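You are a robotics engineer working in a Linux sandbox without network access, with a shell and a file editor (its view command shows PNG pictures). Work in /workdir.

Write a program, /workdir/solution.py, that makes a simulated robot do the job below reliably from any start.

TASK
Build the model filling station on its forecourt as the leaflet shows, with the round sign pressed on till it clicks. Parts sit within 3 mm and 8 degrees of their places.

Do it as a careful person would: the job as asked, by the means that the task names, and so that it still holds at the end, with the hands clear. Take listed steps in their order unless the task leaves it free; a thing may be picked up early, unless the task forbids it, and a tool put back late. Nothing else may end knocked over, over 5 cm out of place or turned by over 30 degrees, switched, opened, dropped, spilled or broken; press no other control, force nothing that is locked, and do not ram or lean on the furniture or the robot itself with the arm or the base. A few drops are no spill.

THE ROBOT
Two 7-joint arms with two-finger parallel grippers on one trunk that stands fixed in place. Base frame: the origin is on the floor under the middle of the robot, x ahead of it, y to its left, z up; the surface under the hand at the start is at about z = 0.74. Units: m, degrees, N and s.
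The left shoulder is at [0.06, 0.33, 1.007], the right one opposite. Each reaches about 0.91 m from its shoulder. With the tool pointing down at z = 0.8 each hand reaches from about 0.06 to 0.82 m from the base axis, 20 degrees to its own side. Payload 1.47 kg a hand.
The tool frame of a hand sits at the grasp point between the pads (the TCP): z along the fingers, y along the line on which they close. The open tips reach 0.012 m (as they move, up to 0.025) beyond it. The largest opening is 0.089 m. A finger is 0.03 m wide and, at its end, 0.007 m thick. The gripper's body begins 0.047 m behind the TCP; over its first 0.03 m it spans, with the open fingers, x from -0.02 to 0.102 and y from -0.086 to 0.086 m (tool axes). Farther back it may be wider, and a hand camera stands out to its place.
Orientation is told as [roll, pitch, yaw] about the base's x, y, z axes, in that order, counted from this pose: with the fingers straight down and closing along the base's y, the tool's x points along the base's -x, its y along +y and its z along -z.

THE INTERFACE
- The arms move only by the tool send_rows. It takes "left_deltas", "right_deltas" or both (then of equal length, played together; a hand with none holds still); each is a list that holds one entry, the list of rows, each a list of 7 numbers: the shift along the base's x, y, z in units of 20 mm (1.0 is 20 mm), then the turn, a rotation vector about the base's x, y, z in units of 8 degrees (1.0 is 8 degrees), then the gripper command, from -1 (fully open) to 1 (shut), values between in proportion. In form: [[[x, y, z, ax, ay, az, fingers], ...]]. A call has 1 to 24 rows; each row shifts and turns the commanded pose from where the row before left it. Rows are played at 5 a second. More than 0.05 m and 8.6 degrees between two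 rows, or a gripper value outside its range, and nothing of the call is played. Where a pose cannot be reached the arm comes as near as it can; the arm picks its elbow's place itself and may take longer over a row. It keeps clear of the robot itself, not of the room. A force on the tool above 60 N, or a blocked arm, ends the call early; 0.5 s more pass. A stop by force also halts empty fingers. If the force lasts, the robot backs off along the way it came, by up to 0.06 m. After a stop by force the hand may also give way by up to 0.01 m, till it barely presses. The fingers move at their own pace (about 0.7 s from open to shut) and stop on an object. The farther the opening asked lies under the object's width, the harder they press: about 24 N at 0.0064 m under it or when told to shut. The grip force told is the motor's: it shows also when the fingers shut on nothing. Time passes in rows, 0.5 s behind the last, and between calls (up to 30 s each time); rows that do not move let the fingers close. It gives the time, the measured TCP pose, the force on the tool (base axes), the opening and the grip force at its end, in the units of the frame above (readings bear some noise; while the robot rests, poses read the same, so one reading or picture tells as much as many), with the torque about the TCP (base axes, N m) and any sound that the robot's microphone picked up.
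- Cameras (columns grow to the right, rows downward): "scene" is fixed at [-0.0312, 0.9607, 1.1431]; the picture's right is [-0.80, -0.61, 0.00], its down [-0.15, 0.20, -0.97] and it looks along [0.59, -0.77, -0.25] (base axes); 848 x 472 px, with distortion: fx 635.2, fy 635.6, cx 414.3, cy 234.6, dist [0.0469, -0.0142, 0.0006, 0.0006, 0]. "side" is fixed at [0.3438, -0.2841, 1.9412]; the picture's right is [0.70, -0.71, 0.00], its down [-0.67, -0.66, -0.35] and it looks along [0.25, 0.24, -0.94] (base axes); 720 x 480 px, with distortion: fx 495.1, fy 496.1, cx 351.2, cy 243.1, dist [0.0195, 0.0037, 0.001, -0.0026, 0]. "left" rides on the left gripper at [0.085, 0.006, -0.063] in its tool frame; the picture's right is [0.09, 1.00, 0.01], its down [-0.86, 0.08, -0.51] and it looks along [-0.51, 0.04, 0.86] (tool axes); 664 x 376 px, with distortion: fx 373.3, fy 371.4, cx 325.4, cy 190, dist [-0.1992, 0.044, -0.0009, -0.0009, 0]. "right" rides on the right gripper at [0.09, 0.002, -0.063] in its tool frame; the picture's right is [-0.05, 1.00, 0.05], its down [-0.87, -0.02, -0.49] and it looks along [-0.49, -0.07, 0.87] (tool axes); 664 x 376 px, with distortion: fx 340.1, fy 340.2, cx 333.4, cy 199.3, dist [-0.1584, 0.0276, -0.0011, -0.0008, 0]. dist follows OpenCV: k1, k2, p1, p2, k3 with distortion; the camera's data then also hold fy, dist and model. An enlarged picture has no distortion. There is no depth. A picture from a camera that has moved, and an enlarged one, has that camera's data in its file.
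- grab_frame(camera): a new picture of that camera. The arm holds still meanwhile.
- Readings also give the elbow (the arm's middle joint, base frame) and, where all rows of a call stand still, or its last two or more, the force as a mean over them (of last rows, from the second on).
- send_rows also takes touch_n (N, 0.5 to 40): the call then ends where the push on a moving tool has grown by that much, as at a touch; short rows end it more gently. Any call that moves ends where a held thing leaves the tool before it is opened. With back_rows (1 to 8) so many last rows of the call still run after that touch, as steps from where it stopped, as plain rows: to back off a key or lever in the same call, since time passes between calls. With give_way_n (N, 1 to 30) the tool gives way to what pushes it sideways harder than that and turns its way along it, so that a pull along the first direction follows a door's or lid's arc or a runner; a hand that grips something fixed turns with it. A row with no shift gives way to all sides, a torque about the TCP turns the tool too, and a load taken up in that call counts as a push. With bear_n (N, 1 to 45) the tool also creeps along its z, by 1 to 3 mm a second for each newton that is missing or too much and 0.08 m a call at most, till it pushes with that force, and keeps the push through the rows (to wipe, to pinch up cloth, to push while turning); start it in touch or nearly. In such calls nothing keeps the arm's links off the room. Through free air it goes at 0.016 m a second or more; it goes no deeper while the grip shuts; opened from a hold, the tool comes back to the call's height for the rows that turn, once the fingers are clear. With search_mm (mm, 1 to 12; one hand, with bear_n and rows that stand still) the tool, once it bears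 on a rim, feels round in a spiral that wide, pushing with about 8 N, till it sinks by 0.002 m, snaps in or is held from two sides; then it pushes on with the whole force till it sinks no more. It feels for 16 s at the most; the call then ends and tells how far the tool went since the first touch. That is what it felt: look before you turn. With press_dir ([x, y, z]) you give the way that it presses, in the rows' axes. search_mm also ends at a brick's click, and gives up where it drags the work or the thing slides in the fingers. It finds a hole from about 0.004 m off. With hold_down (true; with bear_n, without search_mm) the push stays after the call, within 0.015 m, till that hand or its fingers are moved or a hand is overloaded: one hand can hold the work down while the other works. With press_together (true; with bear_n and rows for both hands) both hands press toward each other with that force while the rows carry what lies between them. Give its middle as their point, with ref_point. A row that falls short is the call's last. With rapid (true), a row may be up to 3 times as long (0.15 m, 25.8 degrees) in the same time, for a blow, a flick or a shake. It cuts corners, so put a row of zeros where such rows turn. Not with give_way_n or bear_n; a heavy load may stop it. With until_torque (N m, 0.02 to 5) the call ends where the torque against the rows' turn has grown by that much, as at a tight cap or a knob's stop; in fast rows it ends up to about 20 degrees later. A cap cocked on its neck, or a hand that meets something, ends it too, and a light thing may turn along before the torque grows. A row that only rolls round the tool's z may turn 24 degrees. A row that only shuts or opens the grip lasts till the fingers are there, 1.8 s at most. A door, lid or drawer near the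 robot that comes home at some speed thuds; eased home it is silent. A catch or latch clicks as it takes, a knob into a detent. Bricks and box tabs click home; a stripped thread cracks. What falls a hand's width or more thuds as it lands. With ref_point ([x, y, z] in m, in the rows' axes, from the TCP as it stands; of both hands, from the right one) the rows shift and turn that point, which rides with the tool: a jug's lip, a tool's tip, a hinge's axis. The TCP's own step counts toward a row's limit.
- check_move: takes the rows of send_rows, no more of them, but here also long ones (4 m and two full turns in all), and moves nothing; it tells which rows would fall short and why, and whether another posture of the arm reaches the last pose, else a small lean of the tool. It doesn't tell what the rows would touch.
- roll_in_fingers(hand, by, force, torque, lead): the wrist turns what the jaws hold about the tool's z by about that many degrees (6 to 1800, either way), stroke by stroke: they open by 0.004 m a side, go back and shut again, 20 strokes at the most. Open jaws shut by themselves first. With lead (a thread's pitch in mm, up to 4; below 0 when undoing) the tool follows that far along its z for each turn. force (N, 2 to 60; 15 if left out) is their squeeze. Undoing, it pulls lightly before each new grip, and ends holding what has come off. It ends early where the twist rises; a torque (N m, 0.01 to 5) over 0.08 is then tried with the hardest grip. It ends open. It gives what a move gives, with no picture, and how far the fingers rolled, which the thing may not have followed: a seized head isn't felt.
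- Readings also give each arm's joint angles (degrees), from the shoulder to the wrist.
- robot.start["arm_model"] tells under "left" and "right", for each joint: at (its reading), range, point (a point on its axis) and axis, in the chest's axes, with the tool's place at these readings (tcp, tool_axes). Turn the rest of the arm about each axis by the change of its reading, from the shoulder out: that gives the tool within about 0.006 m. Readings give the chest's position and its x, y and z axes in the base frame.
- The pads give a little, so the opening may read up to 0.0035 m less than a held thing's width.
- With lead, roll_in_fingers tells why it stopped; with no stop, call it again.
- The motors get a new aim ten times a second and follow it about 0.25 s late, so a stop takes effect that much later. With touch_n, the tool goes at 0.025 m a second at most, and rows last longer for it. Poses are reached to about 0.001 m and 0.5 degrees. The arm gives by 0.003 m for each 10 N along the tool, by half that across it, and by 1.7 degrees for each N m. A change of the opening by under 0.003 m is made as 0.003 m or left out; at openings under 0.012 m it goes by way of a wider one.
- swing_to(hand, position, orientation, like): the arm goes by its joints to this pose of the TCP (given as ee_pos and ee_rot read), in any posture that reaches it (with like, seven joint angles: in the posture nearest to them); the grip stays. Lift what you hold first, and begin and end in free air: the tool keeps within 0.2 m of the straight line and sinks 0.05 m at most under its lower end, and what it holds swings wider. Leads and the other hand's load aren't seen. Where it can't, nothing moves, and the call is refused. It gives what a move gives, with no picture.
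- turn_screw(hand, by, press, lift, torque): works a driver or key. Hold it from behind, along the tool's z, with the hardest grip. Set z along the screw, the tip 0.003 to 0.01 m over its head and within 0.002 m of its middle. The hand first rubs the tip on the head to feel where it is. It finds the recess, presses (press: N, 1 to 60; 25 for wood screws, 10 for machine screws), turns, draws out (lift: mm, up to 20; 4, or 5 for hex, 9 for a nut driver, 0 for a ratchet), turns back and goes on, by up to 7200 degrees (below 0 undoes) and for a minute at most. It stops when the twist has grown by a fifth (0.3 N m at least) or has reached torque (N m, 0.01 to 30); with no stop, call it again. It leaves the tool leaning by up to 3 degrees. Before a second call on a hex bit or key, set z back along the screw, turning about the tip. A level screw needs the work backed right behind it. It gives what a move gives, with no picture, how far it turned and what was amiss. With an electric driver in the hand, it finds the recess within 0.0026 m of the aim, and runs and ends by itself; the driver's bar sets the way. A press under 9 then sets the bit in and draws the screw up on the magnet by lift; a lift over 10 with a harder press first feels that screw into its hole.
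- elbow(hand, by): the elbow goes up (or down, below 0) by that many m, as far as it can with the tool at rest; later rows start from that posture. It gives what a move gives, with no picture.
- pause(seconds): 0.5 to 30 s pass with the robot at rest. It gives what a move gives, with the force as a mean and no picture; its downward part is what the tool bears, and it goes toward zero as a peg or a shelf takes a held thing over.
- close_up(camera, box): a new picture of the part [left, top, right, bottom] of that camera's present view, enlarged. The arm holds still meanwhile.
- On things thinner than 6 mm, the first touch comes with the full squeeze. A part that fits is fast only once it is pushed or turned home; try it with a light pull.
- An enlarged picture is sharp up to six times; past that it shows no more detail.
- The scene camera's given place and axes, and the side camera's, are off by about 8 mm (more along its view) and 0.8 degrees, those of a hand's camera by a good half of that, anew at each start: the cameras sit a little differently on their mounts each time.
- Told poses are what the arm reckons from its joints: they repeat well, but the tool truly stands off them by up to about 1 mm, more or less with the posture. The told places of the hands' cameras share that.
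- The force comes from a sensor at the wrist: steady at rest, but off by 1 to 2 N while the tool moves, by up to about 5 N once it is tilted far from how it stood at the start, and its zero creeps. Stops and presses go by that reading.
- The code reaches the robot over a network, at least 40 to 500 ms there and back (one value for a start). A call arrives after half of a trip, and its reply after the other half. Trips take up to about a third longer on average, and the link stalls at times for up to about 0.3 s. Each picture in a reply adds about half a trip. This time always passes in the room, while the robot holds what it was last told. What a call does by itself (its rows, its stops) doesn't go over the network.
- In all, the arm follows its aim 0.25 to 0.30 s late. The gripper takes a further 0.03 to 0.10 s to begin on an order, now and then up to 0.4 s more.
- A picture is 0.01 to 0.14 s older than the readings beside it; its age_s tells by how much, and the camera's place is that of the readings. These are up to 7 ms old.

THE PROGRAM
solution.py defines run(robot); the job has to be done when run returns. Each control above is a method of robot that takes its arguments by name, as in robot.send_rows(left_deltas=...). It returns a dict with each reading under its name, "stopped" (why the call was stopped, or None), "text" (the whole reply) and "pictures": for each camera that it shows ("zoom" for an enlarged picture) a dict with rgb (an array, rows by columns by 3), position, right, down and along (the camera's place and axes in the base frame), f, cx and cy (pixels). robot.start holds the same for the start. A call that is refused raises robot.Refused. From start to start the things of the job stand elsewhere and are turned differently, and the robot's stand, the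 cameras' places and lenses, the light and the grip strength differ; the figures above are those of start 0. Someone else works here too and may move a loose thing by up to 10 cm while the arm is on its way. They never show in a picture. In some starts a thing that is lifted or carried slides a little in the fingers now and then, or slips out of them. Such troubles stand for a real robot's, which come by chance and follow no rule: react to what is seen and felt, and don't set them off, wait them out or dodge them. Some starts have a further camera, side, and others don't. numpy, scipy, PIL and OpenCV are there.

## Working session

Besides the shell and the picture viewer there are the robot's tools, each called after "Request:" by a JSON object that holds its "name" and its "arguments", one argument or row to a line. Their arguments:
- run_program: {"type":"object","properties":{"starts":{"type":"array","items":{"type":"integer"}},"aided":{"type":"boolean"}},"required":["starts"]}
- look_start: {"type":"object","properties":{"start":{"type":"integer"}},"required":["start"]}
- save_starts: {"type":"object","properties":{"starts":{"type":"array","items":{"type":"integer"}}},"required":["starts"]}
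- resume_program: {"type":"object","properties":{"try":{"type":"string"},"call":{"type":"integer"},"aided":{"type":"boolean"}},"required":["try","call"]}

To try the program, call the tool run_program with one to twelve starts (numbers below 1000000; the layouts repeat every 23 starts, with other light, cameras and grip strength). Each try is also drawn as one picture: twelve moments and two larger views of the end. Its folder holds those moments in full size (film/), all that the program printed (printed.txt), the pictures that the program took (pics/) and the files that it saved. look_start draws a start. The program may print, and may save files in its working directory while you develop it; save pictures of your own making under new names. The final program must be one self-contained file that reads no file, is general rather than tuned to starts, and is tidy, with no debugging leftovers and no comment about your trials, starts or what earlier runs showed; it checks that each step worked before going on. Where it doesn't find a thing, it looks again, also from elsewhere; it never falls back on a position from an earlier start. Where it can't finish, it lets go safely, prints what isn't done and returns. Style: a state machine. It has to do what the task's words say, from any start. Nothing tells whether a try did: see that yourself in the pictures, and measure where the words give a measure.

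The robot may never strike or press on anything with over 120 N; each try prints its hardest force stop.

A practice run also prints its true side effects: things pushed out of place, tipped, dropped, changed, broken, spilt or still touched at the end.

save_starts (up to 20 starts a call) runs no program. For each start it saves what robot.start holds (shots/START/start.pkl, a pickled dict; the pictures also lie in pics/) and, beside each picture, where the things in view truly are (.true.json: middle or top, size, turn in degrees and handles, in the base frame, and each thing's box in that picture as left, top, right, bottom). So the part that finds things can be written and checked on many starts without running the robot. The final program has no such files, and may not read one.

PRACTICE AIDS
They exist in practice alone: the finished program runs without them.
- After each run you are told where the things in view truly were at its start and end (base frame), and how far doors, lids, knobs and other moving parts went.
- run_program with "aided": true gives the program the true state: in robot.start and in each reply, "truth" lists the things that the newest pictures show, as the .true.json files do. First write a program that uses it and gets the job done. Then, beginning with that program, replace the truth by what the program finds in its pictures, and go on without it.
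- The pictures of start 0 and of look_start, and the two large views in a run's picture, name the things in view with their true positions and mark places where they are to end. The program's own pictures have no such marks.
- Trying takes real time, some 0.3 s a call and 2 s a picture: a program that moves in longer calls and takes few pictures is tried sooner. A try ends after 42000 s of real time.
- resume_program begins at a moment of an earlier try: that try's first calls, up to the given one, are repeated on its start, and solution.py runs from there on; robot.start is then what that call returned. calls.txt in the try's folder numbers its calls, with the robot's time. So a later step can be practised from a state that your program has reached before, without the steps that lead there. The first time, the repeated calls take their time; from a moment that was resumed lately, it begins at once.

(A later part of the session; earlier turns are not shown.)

```bash
cd /workdir; cat src/e_scene.py src/f_plan.py
```

```text
# ---------------------------------------------------------------------------- the scene

TABLE_HEIGHT = 740.0  # roughly; the pictures tell it exactly
BOARD_UNDER_FORECOURT = pose((0, 30, -24))
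RECOGNISED = 0.27  # likeness from which a thing counts as seen
AT_REST = (2.5, 2.5, 1.5, 2, 2, 5)  # slack of a part that rests where it was found


@dataclass(eq=False)
class Thing:
    shape: Shape
    place: np.ndarray

    @property
    def boxes(self):
        return self.place @ self.shape.solids

    @property
    def middle(self):
        return carry(self.place, self.shape.middle)[0]


def boxes_of(things):
    return np.concatenate([NO_BOXES] + [thing.boxes for thing in things])


def find(shape, views, ground, others, pitch, slack):
    """The thing of this shape that stands somewhere on the ground points."""
    found = [locate(shape, place, views, slack, others)
             for place in search(shape, views, ground, shape.ups, others, pitch)]
    score, place = max(found, key=lambda pair: pair[0], default=(0, None))
    if score < RECOGNISED:
        raise Trouble(f"the {shape.name} is not to be seen")
    return Thing(shape, levelled(place))


def calibrated(arm, station, views):
    """Corrects the arm's camera by these views of the forecourt, and tells where they put it."""
    shape, place = station.shape, station.place
    seen = [max((locate(shape, place, [view], (spread, spread, spread, 0.7, 0.7, 1.5), NO_BOXES)
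                 for spread in (5, 9, 14)), key=lambda pair: pair[0])[1] for view in views]
    for reach in (6, 2, 0.8, 0.6, 0.5):
        matches = [match_edges(shape, where, view, min(reach, 0.8), NO_BOXES) for where, view in zip(seen, views)]
        cameras = np.array([view.camera for view in views])
        steps = least_errors(lambda steps: misfits(stepped(place, steps[:6]), cameras @ pose(steps[6:9], steps[9:]), matches),
                             np.zeros(12), (20, 20, 20, 0.01, 0.01, 5, 10, 10, 10, 2, 2, 2), reach / 3)
        place, arm.correction = stepped(place, steps[:6]), arm.correction @ pose(steps[6:9], steps[9:])
        if reach < 1:
            seen = [place] * len(views)
    if np.median([likeness(shape, place[None], [view], NO_BOXES) for view in views]) < 0.5:
        arm.correction = BASE
        raise Trouble(f"the views of the {arm.side} camera do not agree")
    plaster = carry(place, lattice(np.arange(50, 140, 5), np.arange(-40, 20, 5), [0]))
    pixels = [np.int32(view.pixels(carry(inv(view.camera), plaster))).clip(0, view.size - 1) for view in views]
    white = np.median(np.concatenate([view.rgb[at[:, 1], at[:, 0]] for view, at in zip(views, pixels)]), axis=0)
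    arm.gains = white.mean() / white
    return place


class Scene:
    """What stands where: the station as far as it is built, the loose parts and everything else."""

    def __init__(self, overview):
        table = lattice(np.arange(200, 1150, 8), np.arange(-750, 750, 8), [TABLE_HEIGHT])
        self.station = find(forecourt(), overview, table + 8 * Z, NO_BOXES, 8, (10, 10, 12, 1, 1, 3))
        table[:, 2] = origin(self.station.place)[2] - 24
        self.leaflet = find(leaflet(), overview, table[::2], self.station.boxes, 12, (20, 20, 3, 0.1, 0.1, 4))
        self.board = Thing(board(), self.station.place @ BOARD_UNDER_FORECOURT)
        self.built, self.loose, self.clutter = [], [], NO_BOXES

    def refine(self, overview):
        """Places the board and the leaflet anew, now that the forecourt's height is known."""
        self.board.place = self.station.place @ BOARD_UNDER_FORECOURT
        self.leaflet.place[2, 3] = origin(self.board.place)[2]
        for thing in (self.board, self.leaflet):
            thing.place = locate(thing.shape, thing.place, overview, (8, 8, 0.001, 0.001, 0.001, 1), NO_BOXES)[1]

    @property
    def floor(self):
        return np.concatenate([self.board.boxes, [self.board.place @ box(800, 500, (-40, 0))]])

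    def obstacles(self, *without):
        things = [thing for thing in (self.station, self.leaflet, *self.loose) if thing not in without]
        return boxes_of(things)

    def ground(self, points):
        """The points, let down onto the forecourt, the board or the table."""
        points = points * [1, 1, 0] + origin(self.board.place)[2] * Z
        for surface, height in ((self.board.boxes, 8), (self.station.boxes[:1], 16)):
            points[inside(points + Z, surface), 2] += height
        return points

    def area(self, pitch):
        """Ground points wherever a part can be."""
        return self.ground(carry(self.board.place, lattice(np.arange(-540, 540, pitch), np.arange(-380, 260, pitch), [0])))

    def goal(self, step):
        return self.station.place @ step.goal

    def set_built(self, steps):
        self.built, self.station.shape = steps, forecourt()
        for step in steps:
            self.station.shape.join(step.shape, step.goal)
        self.station.shape.finished()

    def missing(self):
        """The shapes of the parts that are neither built in nor known to lie somewhere."""
        shapes = [step.shape for step in STEPS if step not in self.built]
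        for thing in self.loose:
            shapes.remove(thing.shape)
        return shapes

    def adopt(self, guesses, views):
        """Takes the guesses that fit best for missing parts, as long as they leave each other room."""
        others = self.obstacles()
        found = [(*locate(shape, place, views, AT_REST, others), shape) for shape, place in guesses]
        for score, place, shape in sorted(found, key=lambda entry: -entry[0]):
            thing = Thing(shape, place)
            if (score > RECOGNISED and shape in self.missing()
                    and clearance(thing.boxes[None], self.obstacles())[0] > -3):
                self.loose.append(thing)

    def review(self, views):
        """Checks the parts that the views show well, and seeks the missing ones; large ones come first."""
        ground = self.area(3)
        on_forecourt = ground[:, 2] > origin(self.board.place)[2] + 12
        shapes = sorted(dict.fromkeys(step.shape for step in STEPS), key=lambda shape: -shape.radius)
        kinds = [list(alike) for _, alike in itertools.groupby(shapes, lambda shape: shape.radius)]
        for alike in kinds:
            shown = [thing for thing in self.loose if thing.shape in alike
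                     and sightings(thing.shape, thing.place, views, self.obstacles(thing)) >= 2]
            self.loose = [thing for thing in self.loose if thing not in shown]
            self.adopt([(shape, varied(shape, thing.place, np.r_[0, 0, 0, turn * Z], BASE))
                        for thing in shown for shape in alike if shape in self.missing()
                        for turn in (0, 90, 180, 270)[:4 // len(shape.twins)]], views)
            self.adopt([(shape, place) for shape in alike if shape in self.missing()
                        for place in search(shape, views, ground[~on_forecourt], shape.ups[:1], self.obstacles())], views)
        for alike in kinds:
            self.adopt([(shape, place) for shape in alike if shape in self.missing()
                        for place in search(shape, views, ground, shape.ups, self.obstacles())], views)

    def map_clutter(self, views):
        """Finds the wooden holders on the board, and what lies heaped on the table around it."""
        known = grown(self.obstacles(), 4)
        cells = self.area(5)
        cells = cells[inside(cells - Z, grown(self.board.boxes, [-8, -8, 0]))] + 7 * Z
        share, count = colour_share(views, cells, [CHANNEL["wood"]])
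        holders = pose(cells[(share > 0.45) & (count >= 2) & ~inside(cells, known)]) @ box(3.5, 3.5, (-7, 5))

        cells = self.area(30)
        cells = cells[~inside(cells - Z, grown(np.concatenate([self.board.boxes, known]), 20))]
        heights, standing = np.zeros(len(cells)), np.ones(len(cells), bool)
        for height in (10, 40, 70, 100):
            share, count = colour_share(views, cells + height * Z, [CHANNEL["table"], CHANNEL["grey"]])
            standing &= (share < 0.3) & (count >= 2)
            heights[standing] = height + 25
        heaps = [pose(cell) @ box(20, 20, (0, height)) for cell, height in zip(cells, heights) if height]
        self.clutter = np.array([*holders, *heaps]).reshape(-1, 4, 4)


# ---------------------------------------------------------------------------- planning

TAKING, LETTING_GO = 16.0, 8.0  # how much wider than the part the fingers open
HOVER = pose(-60 * Z)  # from a grasp back to where the hand waits and looks
LIFT = pose(22 * Z)  # frees a part from its holder


class Grasps:
    """The ways to hold a shape: the tool's poses in its frame, their widths and their merits."""

    def __init__(self, shape, shell):
        turns = (spin(Y, np.arange(0, 360, 15))[:, None] @ spin(Z, [0, 180])).reshape(-1, 1, 4, 4)
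        self.shell, found = shell, []
        for hold, width in shape.holds:
            tip = fingertip(width)
            tools = (hold @ turns @ pose(lattice([-11, 0, 11], [0], np.array([3, 9, 18]) - tip))).reshape(-1, 4, 4)
            hand = np.concatenate([finger_boxes(width + 3), grown(shell, 3)])
            tools = tools[clearance(tools[:, None] @ hand, shape.solids, 1.0) > 0.3]
            pad = lattice(np.arange(-14, 15, 2), [width / 2 - 1.5], tip - np.arange(1, 40, 2))
            touching = inside(carry(tools, pad).reshape(-1, 3), shape.solids).reshape(len(tools), -1).mean(1)
            merits = 2.5 * np.sqrt(touching) + 0.005 * hold[2, 3] - 0.01 * abs(hold[0, 3])
            found.append((tools, np.full(len(tools), width), np.where(touching > 0.03, merits, -np.inf)))
        self.tools, self.widths, self.merits = (np.concatenate(column) for column in zip(*found))

    def hands(self, chosen, opening):
        """Boxes of the hand, in the shape's frame, as it opens this much wider than the part."""
        widths, which = np.unique(self.widths[chosen], return_inverse=True)
        hands = np.array([np.concatenate([finger_boxes(width)[::5], finger_boxes(min(width + opening, WIDE_OPEN)),
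                                          self.shell]) for width in widths])
        return self.tools[chosen, None] @ hands[which]


@dataclass
class Plan:
    """Which arm takes which thing how, and where it puts it."""
    arm: Arm
    thing: Thing
    step: Step
    grasp: np.ndarray  # the tool's pose in the thing's frame
    width: float


class Planner:
    """Finds a grasp that works where a part lies and where it belongs, or a place to regrip it."""

    def __init__(self, arms, scene):
        self.arms, self.scene = arms, scene
        shell = np.concatenate([arms[0].shell, arms[1].shell[-2:-1]])
        self.grasps = {shape: Grasps(shape, shell) for shape in dict.fromkeys(step.shape for step in STEPS)}

    def obstacles(self, thing):
        return np.concatenate([self.scene.obstacles(thing), self.scene.clutter])

    def rate(self, thing, places, chosen, opening):
        """How good the chosen grasps are with the thing at these places, by arm, place and grasp."""
        grasps, obstacles = self.grasps[thing.shape], self.obstacles(thing)
        tools = places[:, None] @ grasps.tools[chosen]
        tilts = angle_between(tools[..., :3, 2], -Z)
        scores = np.full((2, *tilts.shape), -np.inf)
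        where = np.argwhere(tilts < 95)
        for batch in np.array_split(where, len(where) // 600 + 1) if len(where) else ():
            hands = places[batch[:, 0], None] @ grasps.hands(chosen[batch[:, 1]], opening)
            aloft = clearance(hands, self.scene.floor, 2.0) > 1.5
            gaps = clearance(hands[aloft], obstacles, 10.0)
            place, grasp = batch[aloft][gaps > 2].T
            for index, arm in enumerate(self.arms) if len(place) else ():
                joints, reached = arm.solve(tools[place, grasp])
                links = arm.body(tools[place, grasp], joints, NO_BOXES)
                reached &= clearance(links, np.concatenate([self.scene.floor, self.scene.leaflet.boxes]), 9.0) > 8
                ease = np.minimum(joints - arm.limits[:, 0], arm.limits[:, 1] - joints).min(1).clip(max=30) / 30
                camera_tilt = angle_between((tools[place, grasp] @ arm.mount)[:, :3, 2], -Z)
                score = 0.2 * gaps[gaps > 2] + ease - tilts[place, grasp] / 90 - camera_tilt / 120
                scores[index, place, grasp] = np.where(reached, score, -np.inf)
        return scores

    def works(self, plan):
        """Whether every move of the plan is within reach and free."""
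        arm, thing, step, grasp = plan.arm, plan.thing, plan.step, plan.grasp
        obstacles = np.concatenate([self.obstacles(thing), self.scene.floor])
        goal, take = self.scene.goal(step), thing.place @ grasp
        over = goal @ step.entering(10, step.depth + 10) @ grasp
        taking, shut = arm.hand(min(plan.width + TAKING, WIDE_OPEN)), arm.hand(plan.width)
        loaded = np.concatenate([shut, inv(grasp) @ thing.shape.solids])
        return (arm.passes(np.array([take, LIFT @ take, *line(take, take @ HOVER, 12)]), taking, obstacles)
                and arm.passes(np.array([over, goal @ step.entering(0, step.depth) @ grasp, goal @ grasp]), shut, obstacles)
                and arm.passes(line(goal @ grasp, goal @ grasp @ HOVER, 12), arm.hand(plan.width + LETTING_GO), obstacles)
                and clearance((LIFT @ thing.boxes)[None], obstacles)[0] > -2
                and arm.route(take @ HOVER, taking, obstacles, start=arm.home) is not None
                and arm.route(over, loaded, obstacles, start=LIFT @ take) is not None)

    def best(self, thing, scores, steps, chosen):
        """The best plan that works; scores go by arm, twin, step and chosen grasp."""
        grasps, place = self.grasps[thing.shape], thing.place
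        scores = scores + RANDOM.normal(0, 0.05, scores.shape)
        for _ in range(40):
            if scores.max() == -np.inf:
                break
            arm, twin, step, grasp = np.unravel_index(scores.argmax(), scores.shape)
            thing.place = place @ thing.shape.twins[twin]
            tool = grasps.tools[chosen[grasp]]
            plan = Plan(self.arms[arm], thing, steps[step], tool, grasps.widths[chosen[grasp]])
            if self.works(plan):
                return plan
            scores[arm, twin, step] -= 0.6 * (apart(grasps.tools[chosen], tool)[1] < 20)
            scores[arm, twin, step, grasp] = -np.inf
        thing.place = place
        return None

    def resting_places(self, thing):
        """Steps that put the thing down on the emptiest spots of the board."""
        scene = self.scene
        spots = scene.area(20)
        spots = spots[inside(spots - Z, grown(scene.board.boxes, [-25, -25, 0]))]
        rests = np.array([thing.shape.resting(up) for up in thing.shape.ups if up[2] >= 0])
        places = (pose(spots)[:, None, None] @ spin(Z, np.arange(0, 360, 30))[:, None] @ rests).reshape(-1, 4, 4)
        room = clearance(places[:, None] @ thing.shape.solids, self.obstacles(thing), 45.0)
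        feet = carry(places, thing.shape.corners) * [1, 1, 0] + (origin(scene.board.place)[2] + 4) * Z
        room[~inside(feet.reshape(-1, 3), grown(scene.board.boxes, 5)).reshape(len(places), -1).all(1)] = 0
        distance = np.min([norm(origin(places) - arm.shoulder, axis=1) for arm in self.arms], axis=0)
        merit = np.where(room > 12, room - 0.1 * distance + RANDOM.normal(0, 8, len(room)), -np.inf)
        merit = merit.reshape(len(spots), -1)
        order = np.argsort(-merit, axis=0)[:4] * merit.shape[1] + np.arange(merit.shape[1])
        return [Step(thing.shape, inv(scene.station.place) @ places[index], 0)
                for index in order.flat if merit.flat[index] > -np.inf]

    def plan(self, step):
        """A plan that builds in a part for this step, or else one that lays it ready for that."""
        grasps = self.grasps[step.shape]
        things = [thing for thing in self.scene.loose if thing.shape is step.shape]
        usable = np.nonzero(grasps.merits > -np.inf)[0]
        rated = []
        for thing in things:
            putting = self.rate(thing, self.scene.goal(step)[None], usable, LETTING_GO) + grasps.merits[usable]
            taking = self.rate(thing, thing.place @ step.shape.twins, usable, TAKING)
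            rated.append((thing, taking, putting))
        for thing, taking, putting in sorted(rated, key=lambda entry: -(entry[1] + entry[2]).max()):
            plan = self.best(thing, (taking + putting)[:, :, None], [step], usable)
            if plan:
                return plan
        for thing, taking, putting in rated:
            rests = self.resting_places(thing)
            if not rests:
                continue
            places = np.array([self.scene.goal(rest) for rest in rests])
            first, second = (np.argsort(-scores + RANDOM.normal(0, 0.4, len(usable)))[:60]
                             for scores in (taking.max((0, 1)) + grasps.merits[usable], putting.max((0, 1))))
            onward = (self.rate(thing, places, usable[second], TAKING) + putting[:, :, second]).max((0, 2))
            down = self.rate(thing, places, usable[first], LETTING_GO) + grasps.merits[usable[first]] + onward[:, None]
            plan = self.best(thing, taking[:, :, None, first] + down[:, None], rests, usable[first])
            if plan:
                return plan
        raise Trouble(f"there is no way to bring the {step.shape.name} to its place")


def viewpoint_routes(arm, points, distances, obstacles, blockers, earlier, twist):
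    """Routes (best first) to camera poses that show the points, from other sides than the earlier ones."""
    middle = points.mean(0)
    tips = [(0, 0), *itertools.product((18, 36, 52, 66), range(0, 360, 30))]
    sides = np.array([spin(Z, bearing) @ spin(Y, tip) for tip, bearing in tips])
    eyes = (pose(middle) @ sides[:, None] @ pose(np.outer(distances, Z))).reshape(-1, 4, 4)
    covered = np.repeat([hidden(eye, points, blockers).mean() for eye in origin(eyes)], 8)
    cameras = (eyes[:, None] @ spin(Z, np.arange(0, 360, 45)) @ DOWN).reshape(-1, 4, 4)
    tools = cameras @ inv(arm.mount)
    joints, reached = arm.solve(tools)
    cost = (70 * covered + 0.05 * np.abs(joints - arm.joints).max(1) + 0.08 * norm(origin(cameras) - middle, axis=1)
            + 0.5 * (45 - joints[:, 3]).clip(0) + RANDOM.normal(0, 2, len(tools)))
    if earlier:
        cost -= angle_between(cameras[:, None, :3, 2], np.array(earlier)[:, :3, 2]).min(1).clip(max=65)
        cost -= twist * apart(cameras[:, None], np.array(earlier))[1].min(1).clip(max=120)
    else:
        cost += 0.5 * np.abs(angle_between(cameras[:, :3, 2], -Z) - 25)
    order = np.argsort(cost)
    order = order[reached[order]]
    order = order[clearance(arm.body(tools[order], joints[order], arm.riding), obstacles) > 25]
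    for index in order[:8]:
        route = arm.route(tools[index], arm.riding, obstacles)
        if route is not None:
            yield route
```

```bash
cd /workdir; cat src/g_job.py; cat dev/hook.py dev/build.py
```

```text
# ---------------------------------------------------------------------------- the job

MOST_SETBACKS = 12
MOST_TRIES = 9  # at one step of the leaflet
ALIGNED = (2, 2, 0.4, 0.05, 0.05, 0.4)  # slack of the station between two looks at it


class Builder:
    """The state machine: each state does one step of the job and returns the next state."""

    def __init__(self, robot):
        self.robot = robot
        self.arms = [Arm(robot, "left"), Arm(robot, "right")]
        self.scene = self.planner = self.plan = None
        self.overview = []
        self.held = None  # the held part's pose in the tool frame
        self.clicked = False
        self.setbacks, self.misses, self.tries = 0, 0, dict.fromkeys(STEPS, 0)

    def run(self):
        state = self.unfold
        while state:
            try:
                state = state()
            except (Trouble, self.robot.Refused) as trouble:
                print(f"{state.__name__}: {trouble}")
                self.setbacks += 1
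                state = self.recover if self.setbacks <= MOST_SETBACKS else self.give_up
                if self.setbacks > MOST_SETBACKS + 1:
                    break
        undone = [step.shape.name for step in STEPS if not self.scene or step not in self.scene.built]
        undone += ["click of the sign"] * (not self.clicked)
        print("Not done: " + ", ".join(undone) if undone else "The filling station is built.")

    # ---- moving and looking

    def other(self, arm):
        return self.arms[arm is self.arms[0]]

    def nearest(self, point):
        return min(self.arms, key=lambda arm: norm(arm.shoulder - point))

    def surroundings(self, arm):
        if self.scene is None:
            return np.concatenate([[box((200, 2000), 2000, (0, TABLE_HEIGHT + 275))], self.other(arm).boxes])
        return np.concatenate([self.scene.obstacles(), self.scene.clutter, self.scene.floor, self.other(arm).boxes])

    def drive(self, arm, route):
        if route is None:
            raise Trouble(f"the {arm.side} hand has no free way")
        if not arm.follow(route):
            raise Trouble(arm.stopped)
        arm.raise_elbow()
        distance, angle = apart(arm.tool, route[-1])
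        if distance > 8 or angle > 4:
            raise Trouble(f"the {arm.side} hand fell short")

    def travel(self, arm, goal):
        self.drive(arm, arm.route(goal, arm.riding, self.surroundings(arm)))

    def park(self, arm):
        if max(apart(arm.tool, arm.home)) > 10:
            self.travel(arm, arm.home)

    def look(self, arm, points, count, distances, earlier=(), twist=0.0, enlarged=False):
        """Up to so many views of the points from different sides."""
        views, obstacles = [], self.surroundings(arm)
        things = [self.scene.station, self.scene.leaflet, *self.scene.loose]
        blockers = np.concatenate([boxes_of(things), self.other(arm).boxes])
        blockers = blockers[[not inside(points.mean(0)[None], piece[None])[0] for piece in blockers]]
        for _ in range(count):
            cameras = [*earlier, *(view.camera for view in views)]
            for route in viewpoint_routes(arm, points, distances, obstacles, blockers, cameras, twist):
                self.drive(arm, route)
                views.append(arm.picture(points, enlarged))
                break
        return views

    def look_alone(self, arm, points, count, distances, **options):
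        self.park(self.other(arm))
        views = self.look(arm, points, count, distances, **options)
        if len(views) < 2:
            raise Trouble("there is no place to look from")
        return views

    # ---- getting to know the scene

    def unfold(self):
        for arm in self.arms:
            arm.move(pose(Z * max(0, origin(arm.home)[2] - origin(arm.tool)[2])) @ arm.tool)
        for arm in self.arms:
            arm.unfold()
        return self.orient

    def orient(self):
        """Finds the forecourt, its board and the leaflet from high above."""
        self.overview = []
        for arm in self.arms:
            self.park(self.other(arm))
            side = np.sign(arm.shoulder[1])
            for at, roll in (((530, 220 * side, 1280), 90 * side - 90), ((600, 130 * side, 1260), -90)):
                at = at + min(self.setbacks, 1) * RANDOM.uniform((-70, -30, 0), (0, 30, 0))
                self.travel(arm, pose(at, roll * Z) @ spin(X, 180) @ inv(arm.mount))
                self.overview.append(arm.picture(np.array([[at[0], at[1], TABLE_HEIGHT]])))
        self.scene = Scene(self.overview)
        return self.calibrate

    def calibrate(self):
        """Works out from views of the forecourt how each hand's camera truly sits, and its white."""
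        station, places = self.scene.station, []
        top = lattice([-140, 0, 140], [-85, 85], [6])
        for arm in self.arms[::-1]:
            views = self.look_alone(arm, carry(station.place, top), 5, (260, 320, 380), twist=0.4)
            places.append(calibrated(arm, station, views))
        station.place = levelled(stepped(places[0], step_between(*places) / 2))
        self.scene.refine(self.overview)
        self.planner = Planner(self.arms, self.scene)
        return self.survey

    def survey(self):
        """Looks over the whole board and the table in front of it."""
        scene, views = self.scene, []
        spots = [(-265, 100), (-265, -120), (265, 100), (265, -120)]
        if self.setbacks:
            spots = [(-60, 0), (90, 0), *(spots + RANDOM.uniform(-60, 60, (4, 2)))]
        patches = [carry(scene.station.place, lattice([x - 60, x, x + 60], [y - 60, y, y + 60], [20])) for x, y in spots]
        for points in sorted(patches, key=lambda points: self.nearest(points.mean(0)).side):
            views += self.look_alone(self.nearest(points.mean(0)), points, 3, (260, 320, 380))
        scene.review(views)
        scene.map_clutter(views)
        return self.choose

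    # ---- one step of the leaflet

    def choose(self):
        """Has a close look at the next part and its neighbours, and plans how to take it."""
        scene = self.scene
        step = next((step for step in STEPS if step not in scene.built), None)
        if step is None:
            return self.inspect
        self.tries[step] += 1
        if self.tries[step] > MOST_TRIES:
            return self.give_up
        for looked in (False, True):
            things = [thing for thing in scene.loose if thing.shape is step.shape]
            if not things:
                raise Trouble(f"the {step.shape.name} is not to be seen")
            if not looked:
                points = carry(things[0].place, step.shape.spots[:30, 0] + step.shape.spots[:30, 1])
                scene.review(self.look_alone(self.nearest(things[0].middle), points, 3, (210, 260, 320, 400)))
        self.plan = self.planner.plan(step)
        return self.approach

    def approach(self):
        """Brings the open hand over the part, and makes sure that it is still there."""
        arm, thing = self.plan.arm, self.plan.thing
        self.park(self.other(arm))
        arm.grip(min(self.plan.width + TAKING, WIDE_OPEN))
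        self.travel(arm, thing.place @ self.plan.grasp @ HOVER)
        views, others = [arm.picture(thing.middle[None])], self.scene.obstacles(thing)
        if sightings(thing.shape, thing.place, views, others):
            score, place = locate(thing.shape, thing.place, views, (2, 2, 0.3, 0.2, 0.2, 2), others)
            distance, angle = apart(place, thing.place)
            if score < RECOGNISED or distance > 4 or angle > 7:
                return self.choose
            thing.place = place
        return self.take

    def take(self):
        arm, thing = self.plan.arm, self.plan.thing
        tool = thing.place @ self.plan.grasp
        arm.move(tool @ HOVER)
        if not arm.move(tool, 4, touch_n=4) and apart(arm.tool, tool)[0] > 2.5:
            raise Trouble(f"the hand met something on its way to the {thing.shape.name}")
        arm.settle(tool)
        arm.grip(0)
        if not self.grips():
            raise Trouble(f"the {thing.shape.name} is not between the fingers")
        self.scene.loose.remove(thing)
        self.hold(inv(self.plan.grasp))
        if not arm.move(LIFT @ arm.tool, 4):
            raise Trouble(arm.stopped)
        self.misses = 0
        return self.bring

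    def grips(self):
        return abs(self.plan.arm.width - self.plan.width) < 4

    def hold(self, held):
        self.held = held
        self.plan.arm.load = NO_BOXES if held is None else held @ self.plan.thing.shape.solids

    def tool_at(self, outward, height, lean=1.0):
        """Where the tool is with the held part on its way into its seat."""
        step = self.plan.step
        return self.scene.goal(step) @ step.entering(outward, height, lean) @ inv(self.held)

    def offset(self):
        """Where the leading corner of the held part is, counted from where it belongs."""
        step = self.plan.step
        corner = step.side * np.diag(step.shape.solids[0])[:3]
        return carry(inv(self.scene.goal(step)) @ self.plan.arm.tool @ self.held, corner)[0] - corner

    def bring(self):
        self.travel(self.plan.arm, self.tool_at(10, self.plan.step.depth + 10))
        return self.aim

    def second_view(self, place, earlier):
        """What the free hand sees of the part at this place and of the station under it."""
        shape, station = self.plan.step.shape, self.scene.station
        points = carry(place, shape.spots[:40, 0] + shape.spots[:40, 1])
        around = carry(self.scene.goal(self.plan.step), lattice([-70, 70], [-50, 50], [0]))
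        around[:, 2] = origin(station.place)[2]
        helper = self.other(self.plan.arm)
        views = self.look(helper, np.concatenate([points, around]), 1, (280, 350, 430), [earlier], enlarged=True)
        return views

    def register(self, own, seconds, others):
        """Places the station by the working hand's view, and the other views by the station."""
        station = self.scene.station
        score, place = locate(station.shape, station.place, [own], ALIGNED, others)
        if score < RECOGNISED:
            raise Trouble("the forecourt is not where it was")
        station.place = place
        for view in seconds:
            score, seen = locate(station.shape, place, [view], (2, 2, 1.5, 0.1, 0.1, 0.3), others)
            if score > RECOGNISED:
                view.told = place @ inv(seen) @ view.told
        return [own, *seconds]

    def aim(self):
        """Measures how the part sits in the fingers and where its seat is."""
        arm, step, scene = self.plan.arm, self.plan.step, self.scene
        if not self.grips():
            raise Trouble(f"the {step.shape.name} has slipped out")
        views = [arm.picture(origin(scene.goal(step))[None])]
        if step in STEPS:
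            seconds = self.second_view(arm.tool @ self.held, views[0].camera)
            views = self.register(views[0], seconds, np.concatenate([arm.boxes, boxes_of(scene.loose)]))
        others = np.concatenate([scene.obstacles(), arm.tool @ arm.hand(arm.width + 2)])
        play = step.shape.play
        found = [locate(step.shape, arm.tool @ self.held, views, (slide, 1, slide, play, 1.5 * slide, play), others, arm.tool)
                 for slide in (1.5, 7)]
        score, place = found[found[1][0] > found[0][0] + 0.06]
        if score < RECOGNISED:
            raise Trouble(f"the {step.shape.name} is not to be seen in the hand")
        self.hold(inv(arm.tool) @ place)
        return self.lean_in if any(step.lead) else self.lower

    def sink(self, height, force, stride=1.0):
        """Lowers the held part to this height over its place, or till it bears with this force."""
        arm = self.plan.arm
        if self.offset()[2] > height:
            arm.move(pose((height - self.offset()[2]) * Z) @ arm.tool, stride, touch_n=force)
        if not self.grips():
            raise Trouble(f"the {self.plan.step.shape.name} has slipped out")

    def lean_in(self):
        """Dips one corner into the socket, slides it home and stands the part up."""
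        arm, step = self.plan.arm, self.plan.step
        inward = -1.4 - 0.5 * self.misses
        arm.move(self.tool_at(4, step.depth + 2.5), 4)
        arm.move(self.tool_at(inward, step.depth + 2.5), 1, touch_n=2.5)
        if not arm.stopped:
            arm.settle(self.tool_at(inward, step.depth + 2.5), 0.35)
        self.sink(step.depth - 3, 2, 0.7)
        slide = rotate(self.scene.goal(step), (0.8 * step.side - self.offset()) * [1, 1, 0])
        arm.follow(pose(np.outer(np.minimum(np.arange(1, 14) / 10, 1), slide)) @ arm.tool,
                   bear_n=3, give_way_n=2, press_dir=[0, 0, -1])
        if self.offset()[2] > step.depth - 2.5:
            return self.missed
        arm.move(pose(rotate(self.scene.goal(step), self.offset() * [1, 1, 0]).clip(-0.7, 0.7))
                 @ self.tool_at(0, self.offset()[2], lean=0), swing=1.5)
        return self.seat

    def lower(self):
        tool = self.tool_at(0, self.plan.step.depth + 3)
        self.plan.arm.move(tool, 4)
        self.plan.arm.settle(tool, 0.35)
        return self.seat

    def seat(self):
        """Presses the part down, giving way to the sides, till it is at the bottom of its seat."""
        arm, step = self.plan.arm, self.plan.step
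        self.sink(-3 if step.depth else -12, 4)
        if self.offset()[2] > 1.2 and step.depth:
            arm.follow(np.tile(arm.tool, (8, 1, 1)), bear_n=7, give_way_n=1.5, press_dir=[0, 0, -1])
        if self.offset()[2] > (step.depth - 1 if step.clicks else 2.2) and step.depth:
            return self.missed
        return self.let_go

    def missed(self):
        self.misses += 1
        self.plan.arm.move(pose(Z * (self.plan.step.depth + 10 - self.offset()[2])) @ self.plan.arm.tool, 3)
        if self.misses > 2:
            raise Trouble(f"the {self.plan.step.shape.name} does not go in")
        self.plan.arm.move(self.tool_at(10, self.plan.step.depth + 10), 4)
        return self.aim

    def let_go(self):
        arm, thing = self.plan.arm, self.plan.thing
        thing.place = self.scene.goal(self.plan.step)
        arm.grip(self.plan.width + LETTING_GO)
        self.hold(None)
        self.scene.loose.append(thing)
        arm.move(arm.tool @ HOVER, 5)
        return self.check if self.plan.step in STEPS else self.choose

    def check(self):
        """Makes sure that the part stands in its place."""
        arm, thing, step, scene = self.plan.arm, self.plan.thing, self.plan.step, self.scene
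        own, helper = arm.picture(thing.middle[None]), self.other(arm)
        seconds = [helper.picture(corners(grown(thing.boxes, 45)), True)] if max(apart(helper.tool, helper.home)) > 10 else []
        views = self.register(own, seconds, np.concatenate([arm.boxes, boxes_of(scene.loose)]))
        others = np.concatenate([scene.obstacles(thing), arm.boxes])
        score, thing.place = locate(step.shape, scene.goal(step), views, (1.5, 1.5, 1.5, 1.5, 1.5, 2), others)
        distance, angle = apart(pose(thing.middle) @ thing.place @ pose(), pose(thing.middle) @ thing.place)
        distance = norm(thing.middle - carry(scene.goal(step), step.shape.middle)[0])
        angle = apart(thing.place, scene.goal(step))[1]
        if score < RECOGNISED:
            raise Trouble(f"the {step.shape.name} is not in its place")
        if step.clicks or distance < 2.2 and angle < 5:
            scene.loose.remove(thing)
            scene.set_built(scene.built + [step])
            if step.clicks:
                return self.press
        return self.choose

    def press(self):
        return self.choose

    def inspect(self):
        return self.finish

    def finish(self):
        for arm in self.arms:
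            self.park(arm)

    # ---- when something goes wrong

    def recover(self):
        if self.planner is None:
            self.scene = None
            return self.orient
        return self.give_up

    def give_up(self):
        return self.finish


def run(robot):
    Builder(robot).run()


# ============================ dev hooks
import pickle,time,traceback,os
np.set_printoptions(suppress=True,linewidth=200)
LOG=open('log.txt','w'); SHOTS=[]; TRUTH={}; NOW=['',0,None]; T0=time.time()
def log(*a): print(*a,file=LOG,flush=True)
def r1(x,n=1): return np.round(x,n).tolist()
def pp(P): return f"{r1(origin(P))} {r1(Rotation.from_matrix(P[:3,:3]).as_euler('xyz',degrees=True))}"
class Spy:
    def __init__(s,r): s.r=r; s.start=r.start; s.Refused=r.Refused; s.t=0; s.truth(r.start)
    def truth(s,rep):
        new=[t for t in rep.get('truth') or [] if 'size' in t]
        for t in new:
            same=[k for k in TRUTH if k[0]==t['name']]; cap=2 if t['name'] in('short shop wall','canopy column') else 1
            c=np.array(t['centre']); near=sorted(same,key=lambda k:norm(np.array(TRUTH[k]['centre'])-c))
            key=near[0] if near and (len(same)>=cap or norm(np.array(TRUTH[near[0]]['centre'])-c)<.011) else (t['name'],len(same))
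            TRUTH[key]=t
    def __getattr__(s,n):
        def f(**k):
            rep=getattr(s.r,n)(**k); NOW[1]+=1; s.t=rep.get('time_s',s.t); s.truth(rep); h='left' if 'left_deltas' in k or k.get('hand')=='left' else 'right'
            if n!='close_up':
                ex=[l for l in rep['text'].split('\n') if not l.startswith(('left_','right_','chest','time_s','stopped','truth','left joints','right joints')) and l.strip()]
                B=NOW[2]; off=''
                if B and B.held is not None and B.plan.arm.side==h and NOW[0] not in('take','bring'):
                    B.plan.arm.read(rep); G=B.scene.goal(B.plan.step); off=f"off {r1(B.offset())} {r1(turn_of(inv(G)@B.plan.arm.tool@B.held))} F {r1(np.array(rep[h+'_force'])@G[:3,:3])}"
                log(f"   #{NOW[1]} t{s.t} {n} {h[0]}",len(k.get(h+'_deltas',[[]])[0]),{a:b for a,b in k.items() if a.endswith('_n')} or '',off or f"F {rep[h+'_force']}",'w',round(rep[h+'_grip_width']*1000,1),(rep['stopped'] or '')[:110],str(ex)[:200] if ex else '')
            return rep
        return f
_vi=View.__init__
def vi(s,p,arm,depth):
    _vi(s,p,arm,depth); s.n=len(SHOTS); B=NOW[2]
    SHOTS.append(dict(p,side=arm.side,tool=arm.tool,width=arm.width,joints=arm.joints,tag=NOW[0],depth=depth,correction=arm.correction,gains=arm.gains,call=NOW[1],truth=list(TRUTH.values())))
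    log(f'   picture {s.n} {arm.side}')
View.__init__=vi
_loc=locate
def locate(shape,guess,views,slack,others,axes=BASE):
    s,P=_loc(shape,guess,views,slack,others,axes)
    if NOW[0] in('approach','aim','check','inspect','press'):
        d=pose(carry(guess,shape.middle)[0]-origin(axes))@axes; d=inv(d)@P@inv(guess)@d
        log(f'   locate {shape.name} {[v.n for v in views]} {s:.2f} {pp(d)}'); CALLS.append((NOW[0],shape.name,[st.shape.name for st in NOW[2].scene.built],guess,[(v.n,v.told) for v in views],slack,others,axes,s,P))
    return s,P
CALLS=[]
_re=Arm.raise_elbow
def re_(s):
    def dev():
        q=np.array([s.joints,s.solve(s.tool[None])[0][0]]); a,p=carry(s.chain(q)[:,3],s.pivots[3])[:,0]; return round(norm(a-p)),round(s.joints[2])
    d=dev(); t=s.tool; _re(s)
    if d[0]>50: log('   elbow',d,dev(),r1(apart(t,s.tool)))
Arm.raise_elbow=re_
_adopt=Scene.adopt
def adopt(s,guesses,views):
    old=list(s.loose); _adopt(s,guesses,views)
    for t in s.loose:
        if t not in old: log(f'   adopt {t.shape.name} {likeness(t.shape,t.place[None],views,s.obstacles(t))[0]:.2f} {pp(t.place)}')
Scene.adopt=adopt
def wrap(name):
    f=getattr(Builder,name)
    def g(s):
        NOW[0]=name; NOW[2]=s; log(f'== {name} call {NOW[1]} real {time.time()-T0:.0f}')
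        if name in('choose','approach','bring','aim','press','inspect','recover','survey'):
            rs=[a.robot for a in s.arms]; pl=s.planner; rb=s.robot; s.robot=None; s.planner=None
            for a in s.arms: a.robot=None
            os.makedirs('st',exist_ok=True); dump((name,s,STEPS),f'st/{NOW[1]}.pkl')
            for a in s.arms: a.robot=rb
            s.robot=rb; s.planner=pl
        if STOP(s,name): return None
        try: nxt=f(s)
        except Exception as e: log('!!',repr(e)); raise
        if name=='choose' and nxt==s.approach:
            p=s.plan; tl=lambda P:round(angle_between((P@p.grasp)[:3,2],-Z))
            log(f"   PLAN {p.step.shape.name} {p.arm.side} w{p.width} tilt {tl(p.thing.place)}/{tl(s.scene.goal(p.step))} {pp(p.grasp)} {'' if p.step in STEPS else 'STAGE'}")
        if name=='calibrate': log('   cal',[pp(a.correction) for a in s.arms],pp(s.scene.station.place),'leaflet',pp(inv(s.scene.station.place)@s.scene.leaflet.place),'board',pp(inv(s.scene.station.place)@s.scene.board.place))
        return nxt
    g.__name__=name; setattr(Builder,name,g)
class Pk(pickle.Pickler):
    def persistent_id(s,o): return o.__name__ if isinstance(o,type) and o.__name__ in('Builder','Arm','Scene','Thing','Shape','Step','Plan') else None
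def flat(o,memo):
    if id(o) in memo: return memo[id(o)]
    n=type(o).__name__
    if n=='Step' and o in STEPS: return ('@step',STEPS.index(o))
    if n=='Shape': return ('@shape',o.name)
    if n in('Builder','Arm','Scene','Thing','Step','Plan'):
        r=memo[id(o)]={'@':n}; r.update({k:flat(v,memo) for k,v in vars(o).items() if k not in('optics','overview')})
        if n=='Arm': r['optics']={**o.optics,'rgb':np.zeros(o.optics['rgb'].shape[:2]+(0,))}
        return r
    if isinstance(o,list): return [flat(x,memo) for x in o]
    if isinstance(o,dict): return {'@':'dict','items':[(flat(k,memo),flat(v,memo)) for k,v in o.items()]}
    return o
def dump(x,f): pickle.dump((x[0],flat(x[1],{})),open(f,'wb'))
def unflat(o,memo):
    if isinstance(o,tuple) and len(o)==2 and isinstance(o[0],str) and o[0][0]=='@':
        return STEPS[o[1]] if o[0]=='@step' else {**{s.shape.name:s.shape for s in STEPS},'forecourt':forecourt(),'board':board(),'leaflet':leaflet()}[o[1]]
    if isinstance(o,list): return [unflat(x,memo) for x in o]
    if isinstance(o,dict) and '@' in o:
        if id(o) in memo: return memo[id(o)]
        if o['@']=='dict': return {unflat(k,memo):unflat(v,memo) for k,v in o['items']}
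        c=globals()[o['@']]; r=memo[id(o)]=c.__new__(c); r.__dict__.update({k:unflat(v,memo) for k,v in o.items() if k!='@'}); return r
    return o
def restore(f,robot=None):
    name,o=pickle.load(open(f,'rb')); B=unflat(o,{}); B.robot=robot
    for a in B.arms: a.robot=robot
    B.scene.set_built(B.scene.built); B.planner=Planner(B.arms,B.scene); return name,B
for _n in STATES: wrap(_n)
def run(robot):
    spy=Spy(robot); B=None
    try:
        if RESUME:
            name,B=restore(RESUME,spy); NOW[1]=int(os.path.basename(RESUME)[:-4]); B.unfold=getattr(B,name)
        else: B=Builder(spy)
        B.run()
    except Exception: print(traceback.format_exc()[-900:]); log(traceback.format_exc())
    finally:
        pickle.dump((SHOTS,list(TRUTH.values()),CALLS,{k:v for k,v in robot.start.items() if k!='pictures'}|{'pictures':{h:robot.start['pictures'][h] for h in('left','right') if h in robot.start.get('pictures',{})}}),open('shots.pkl','wb'))
        print(f'robot {spy.t:.0f} s real {time.time()-T0:.0f} s calls {NOW[1]} pics {len(SHOTS)}')
"""build.py [final] [stop=expr] [resume=path]"""
import sys,glob,re
src=''.join(open(f).read() for f in sorted(glob.glob('/workdir/src/*.py')))
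o=dict(a.split('=',1) if '=' in a else (a,1) for a in sys.argv[1:])
if 'final' not in o:
    g=open('/workdir/src/g_job.py').read()
    states=[n for n in re.findall(r'    def (\w+)\(self\):',g) if re.search(r'self\.%s\b(?!\()'%n,g)]
    src+=f"\nSTATES={states}\nRESUME={o.get('resume')!r}\nSTOP=lambda s,name:{o.get('stop','False')}\n"+open('/workdir/dev/hook.py').read()
    if 'extra' in o: src+=open(o['extra']).read()
open('/workdir/solution.py','w').write(src); compile(src,'s','exec'); print(len(src.splitlines()),'lines')
```

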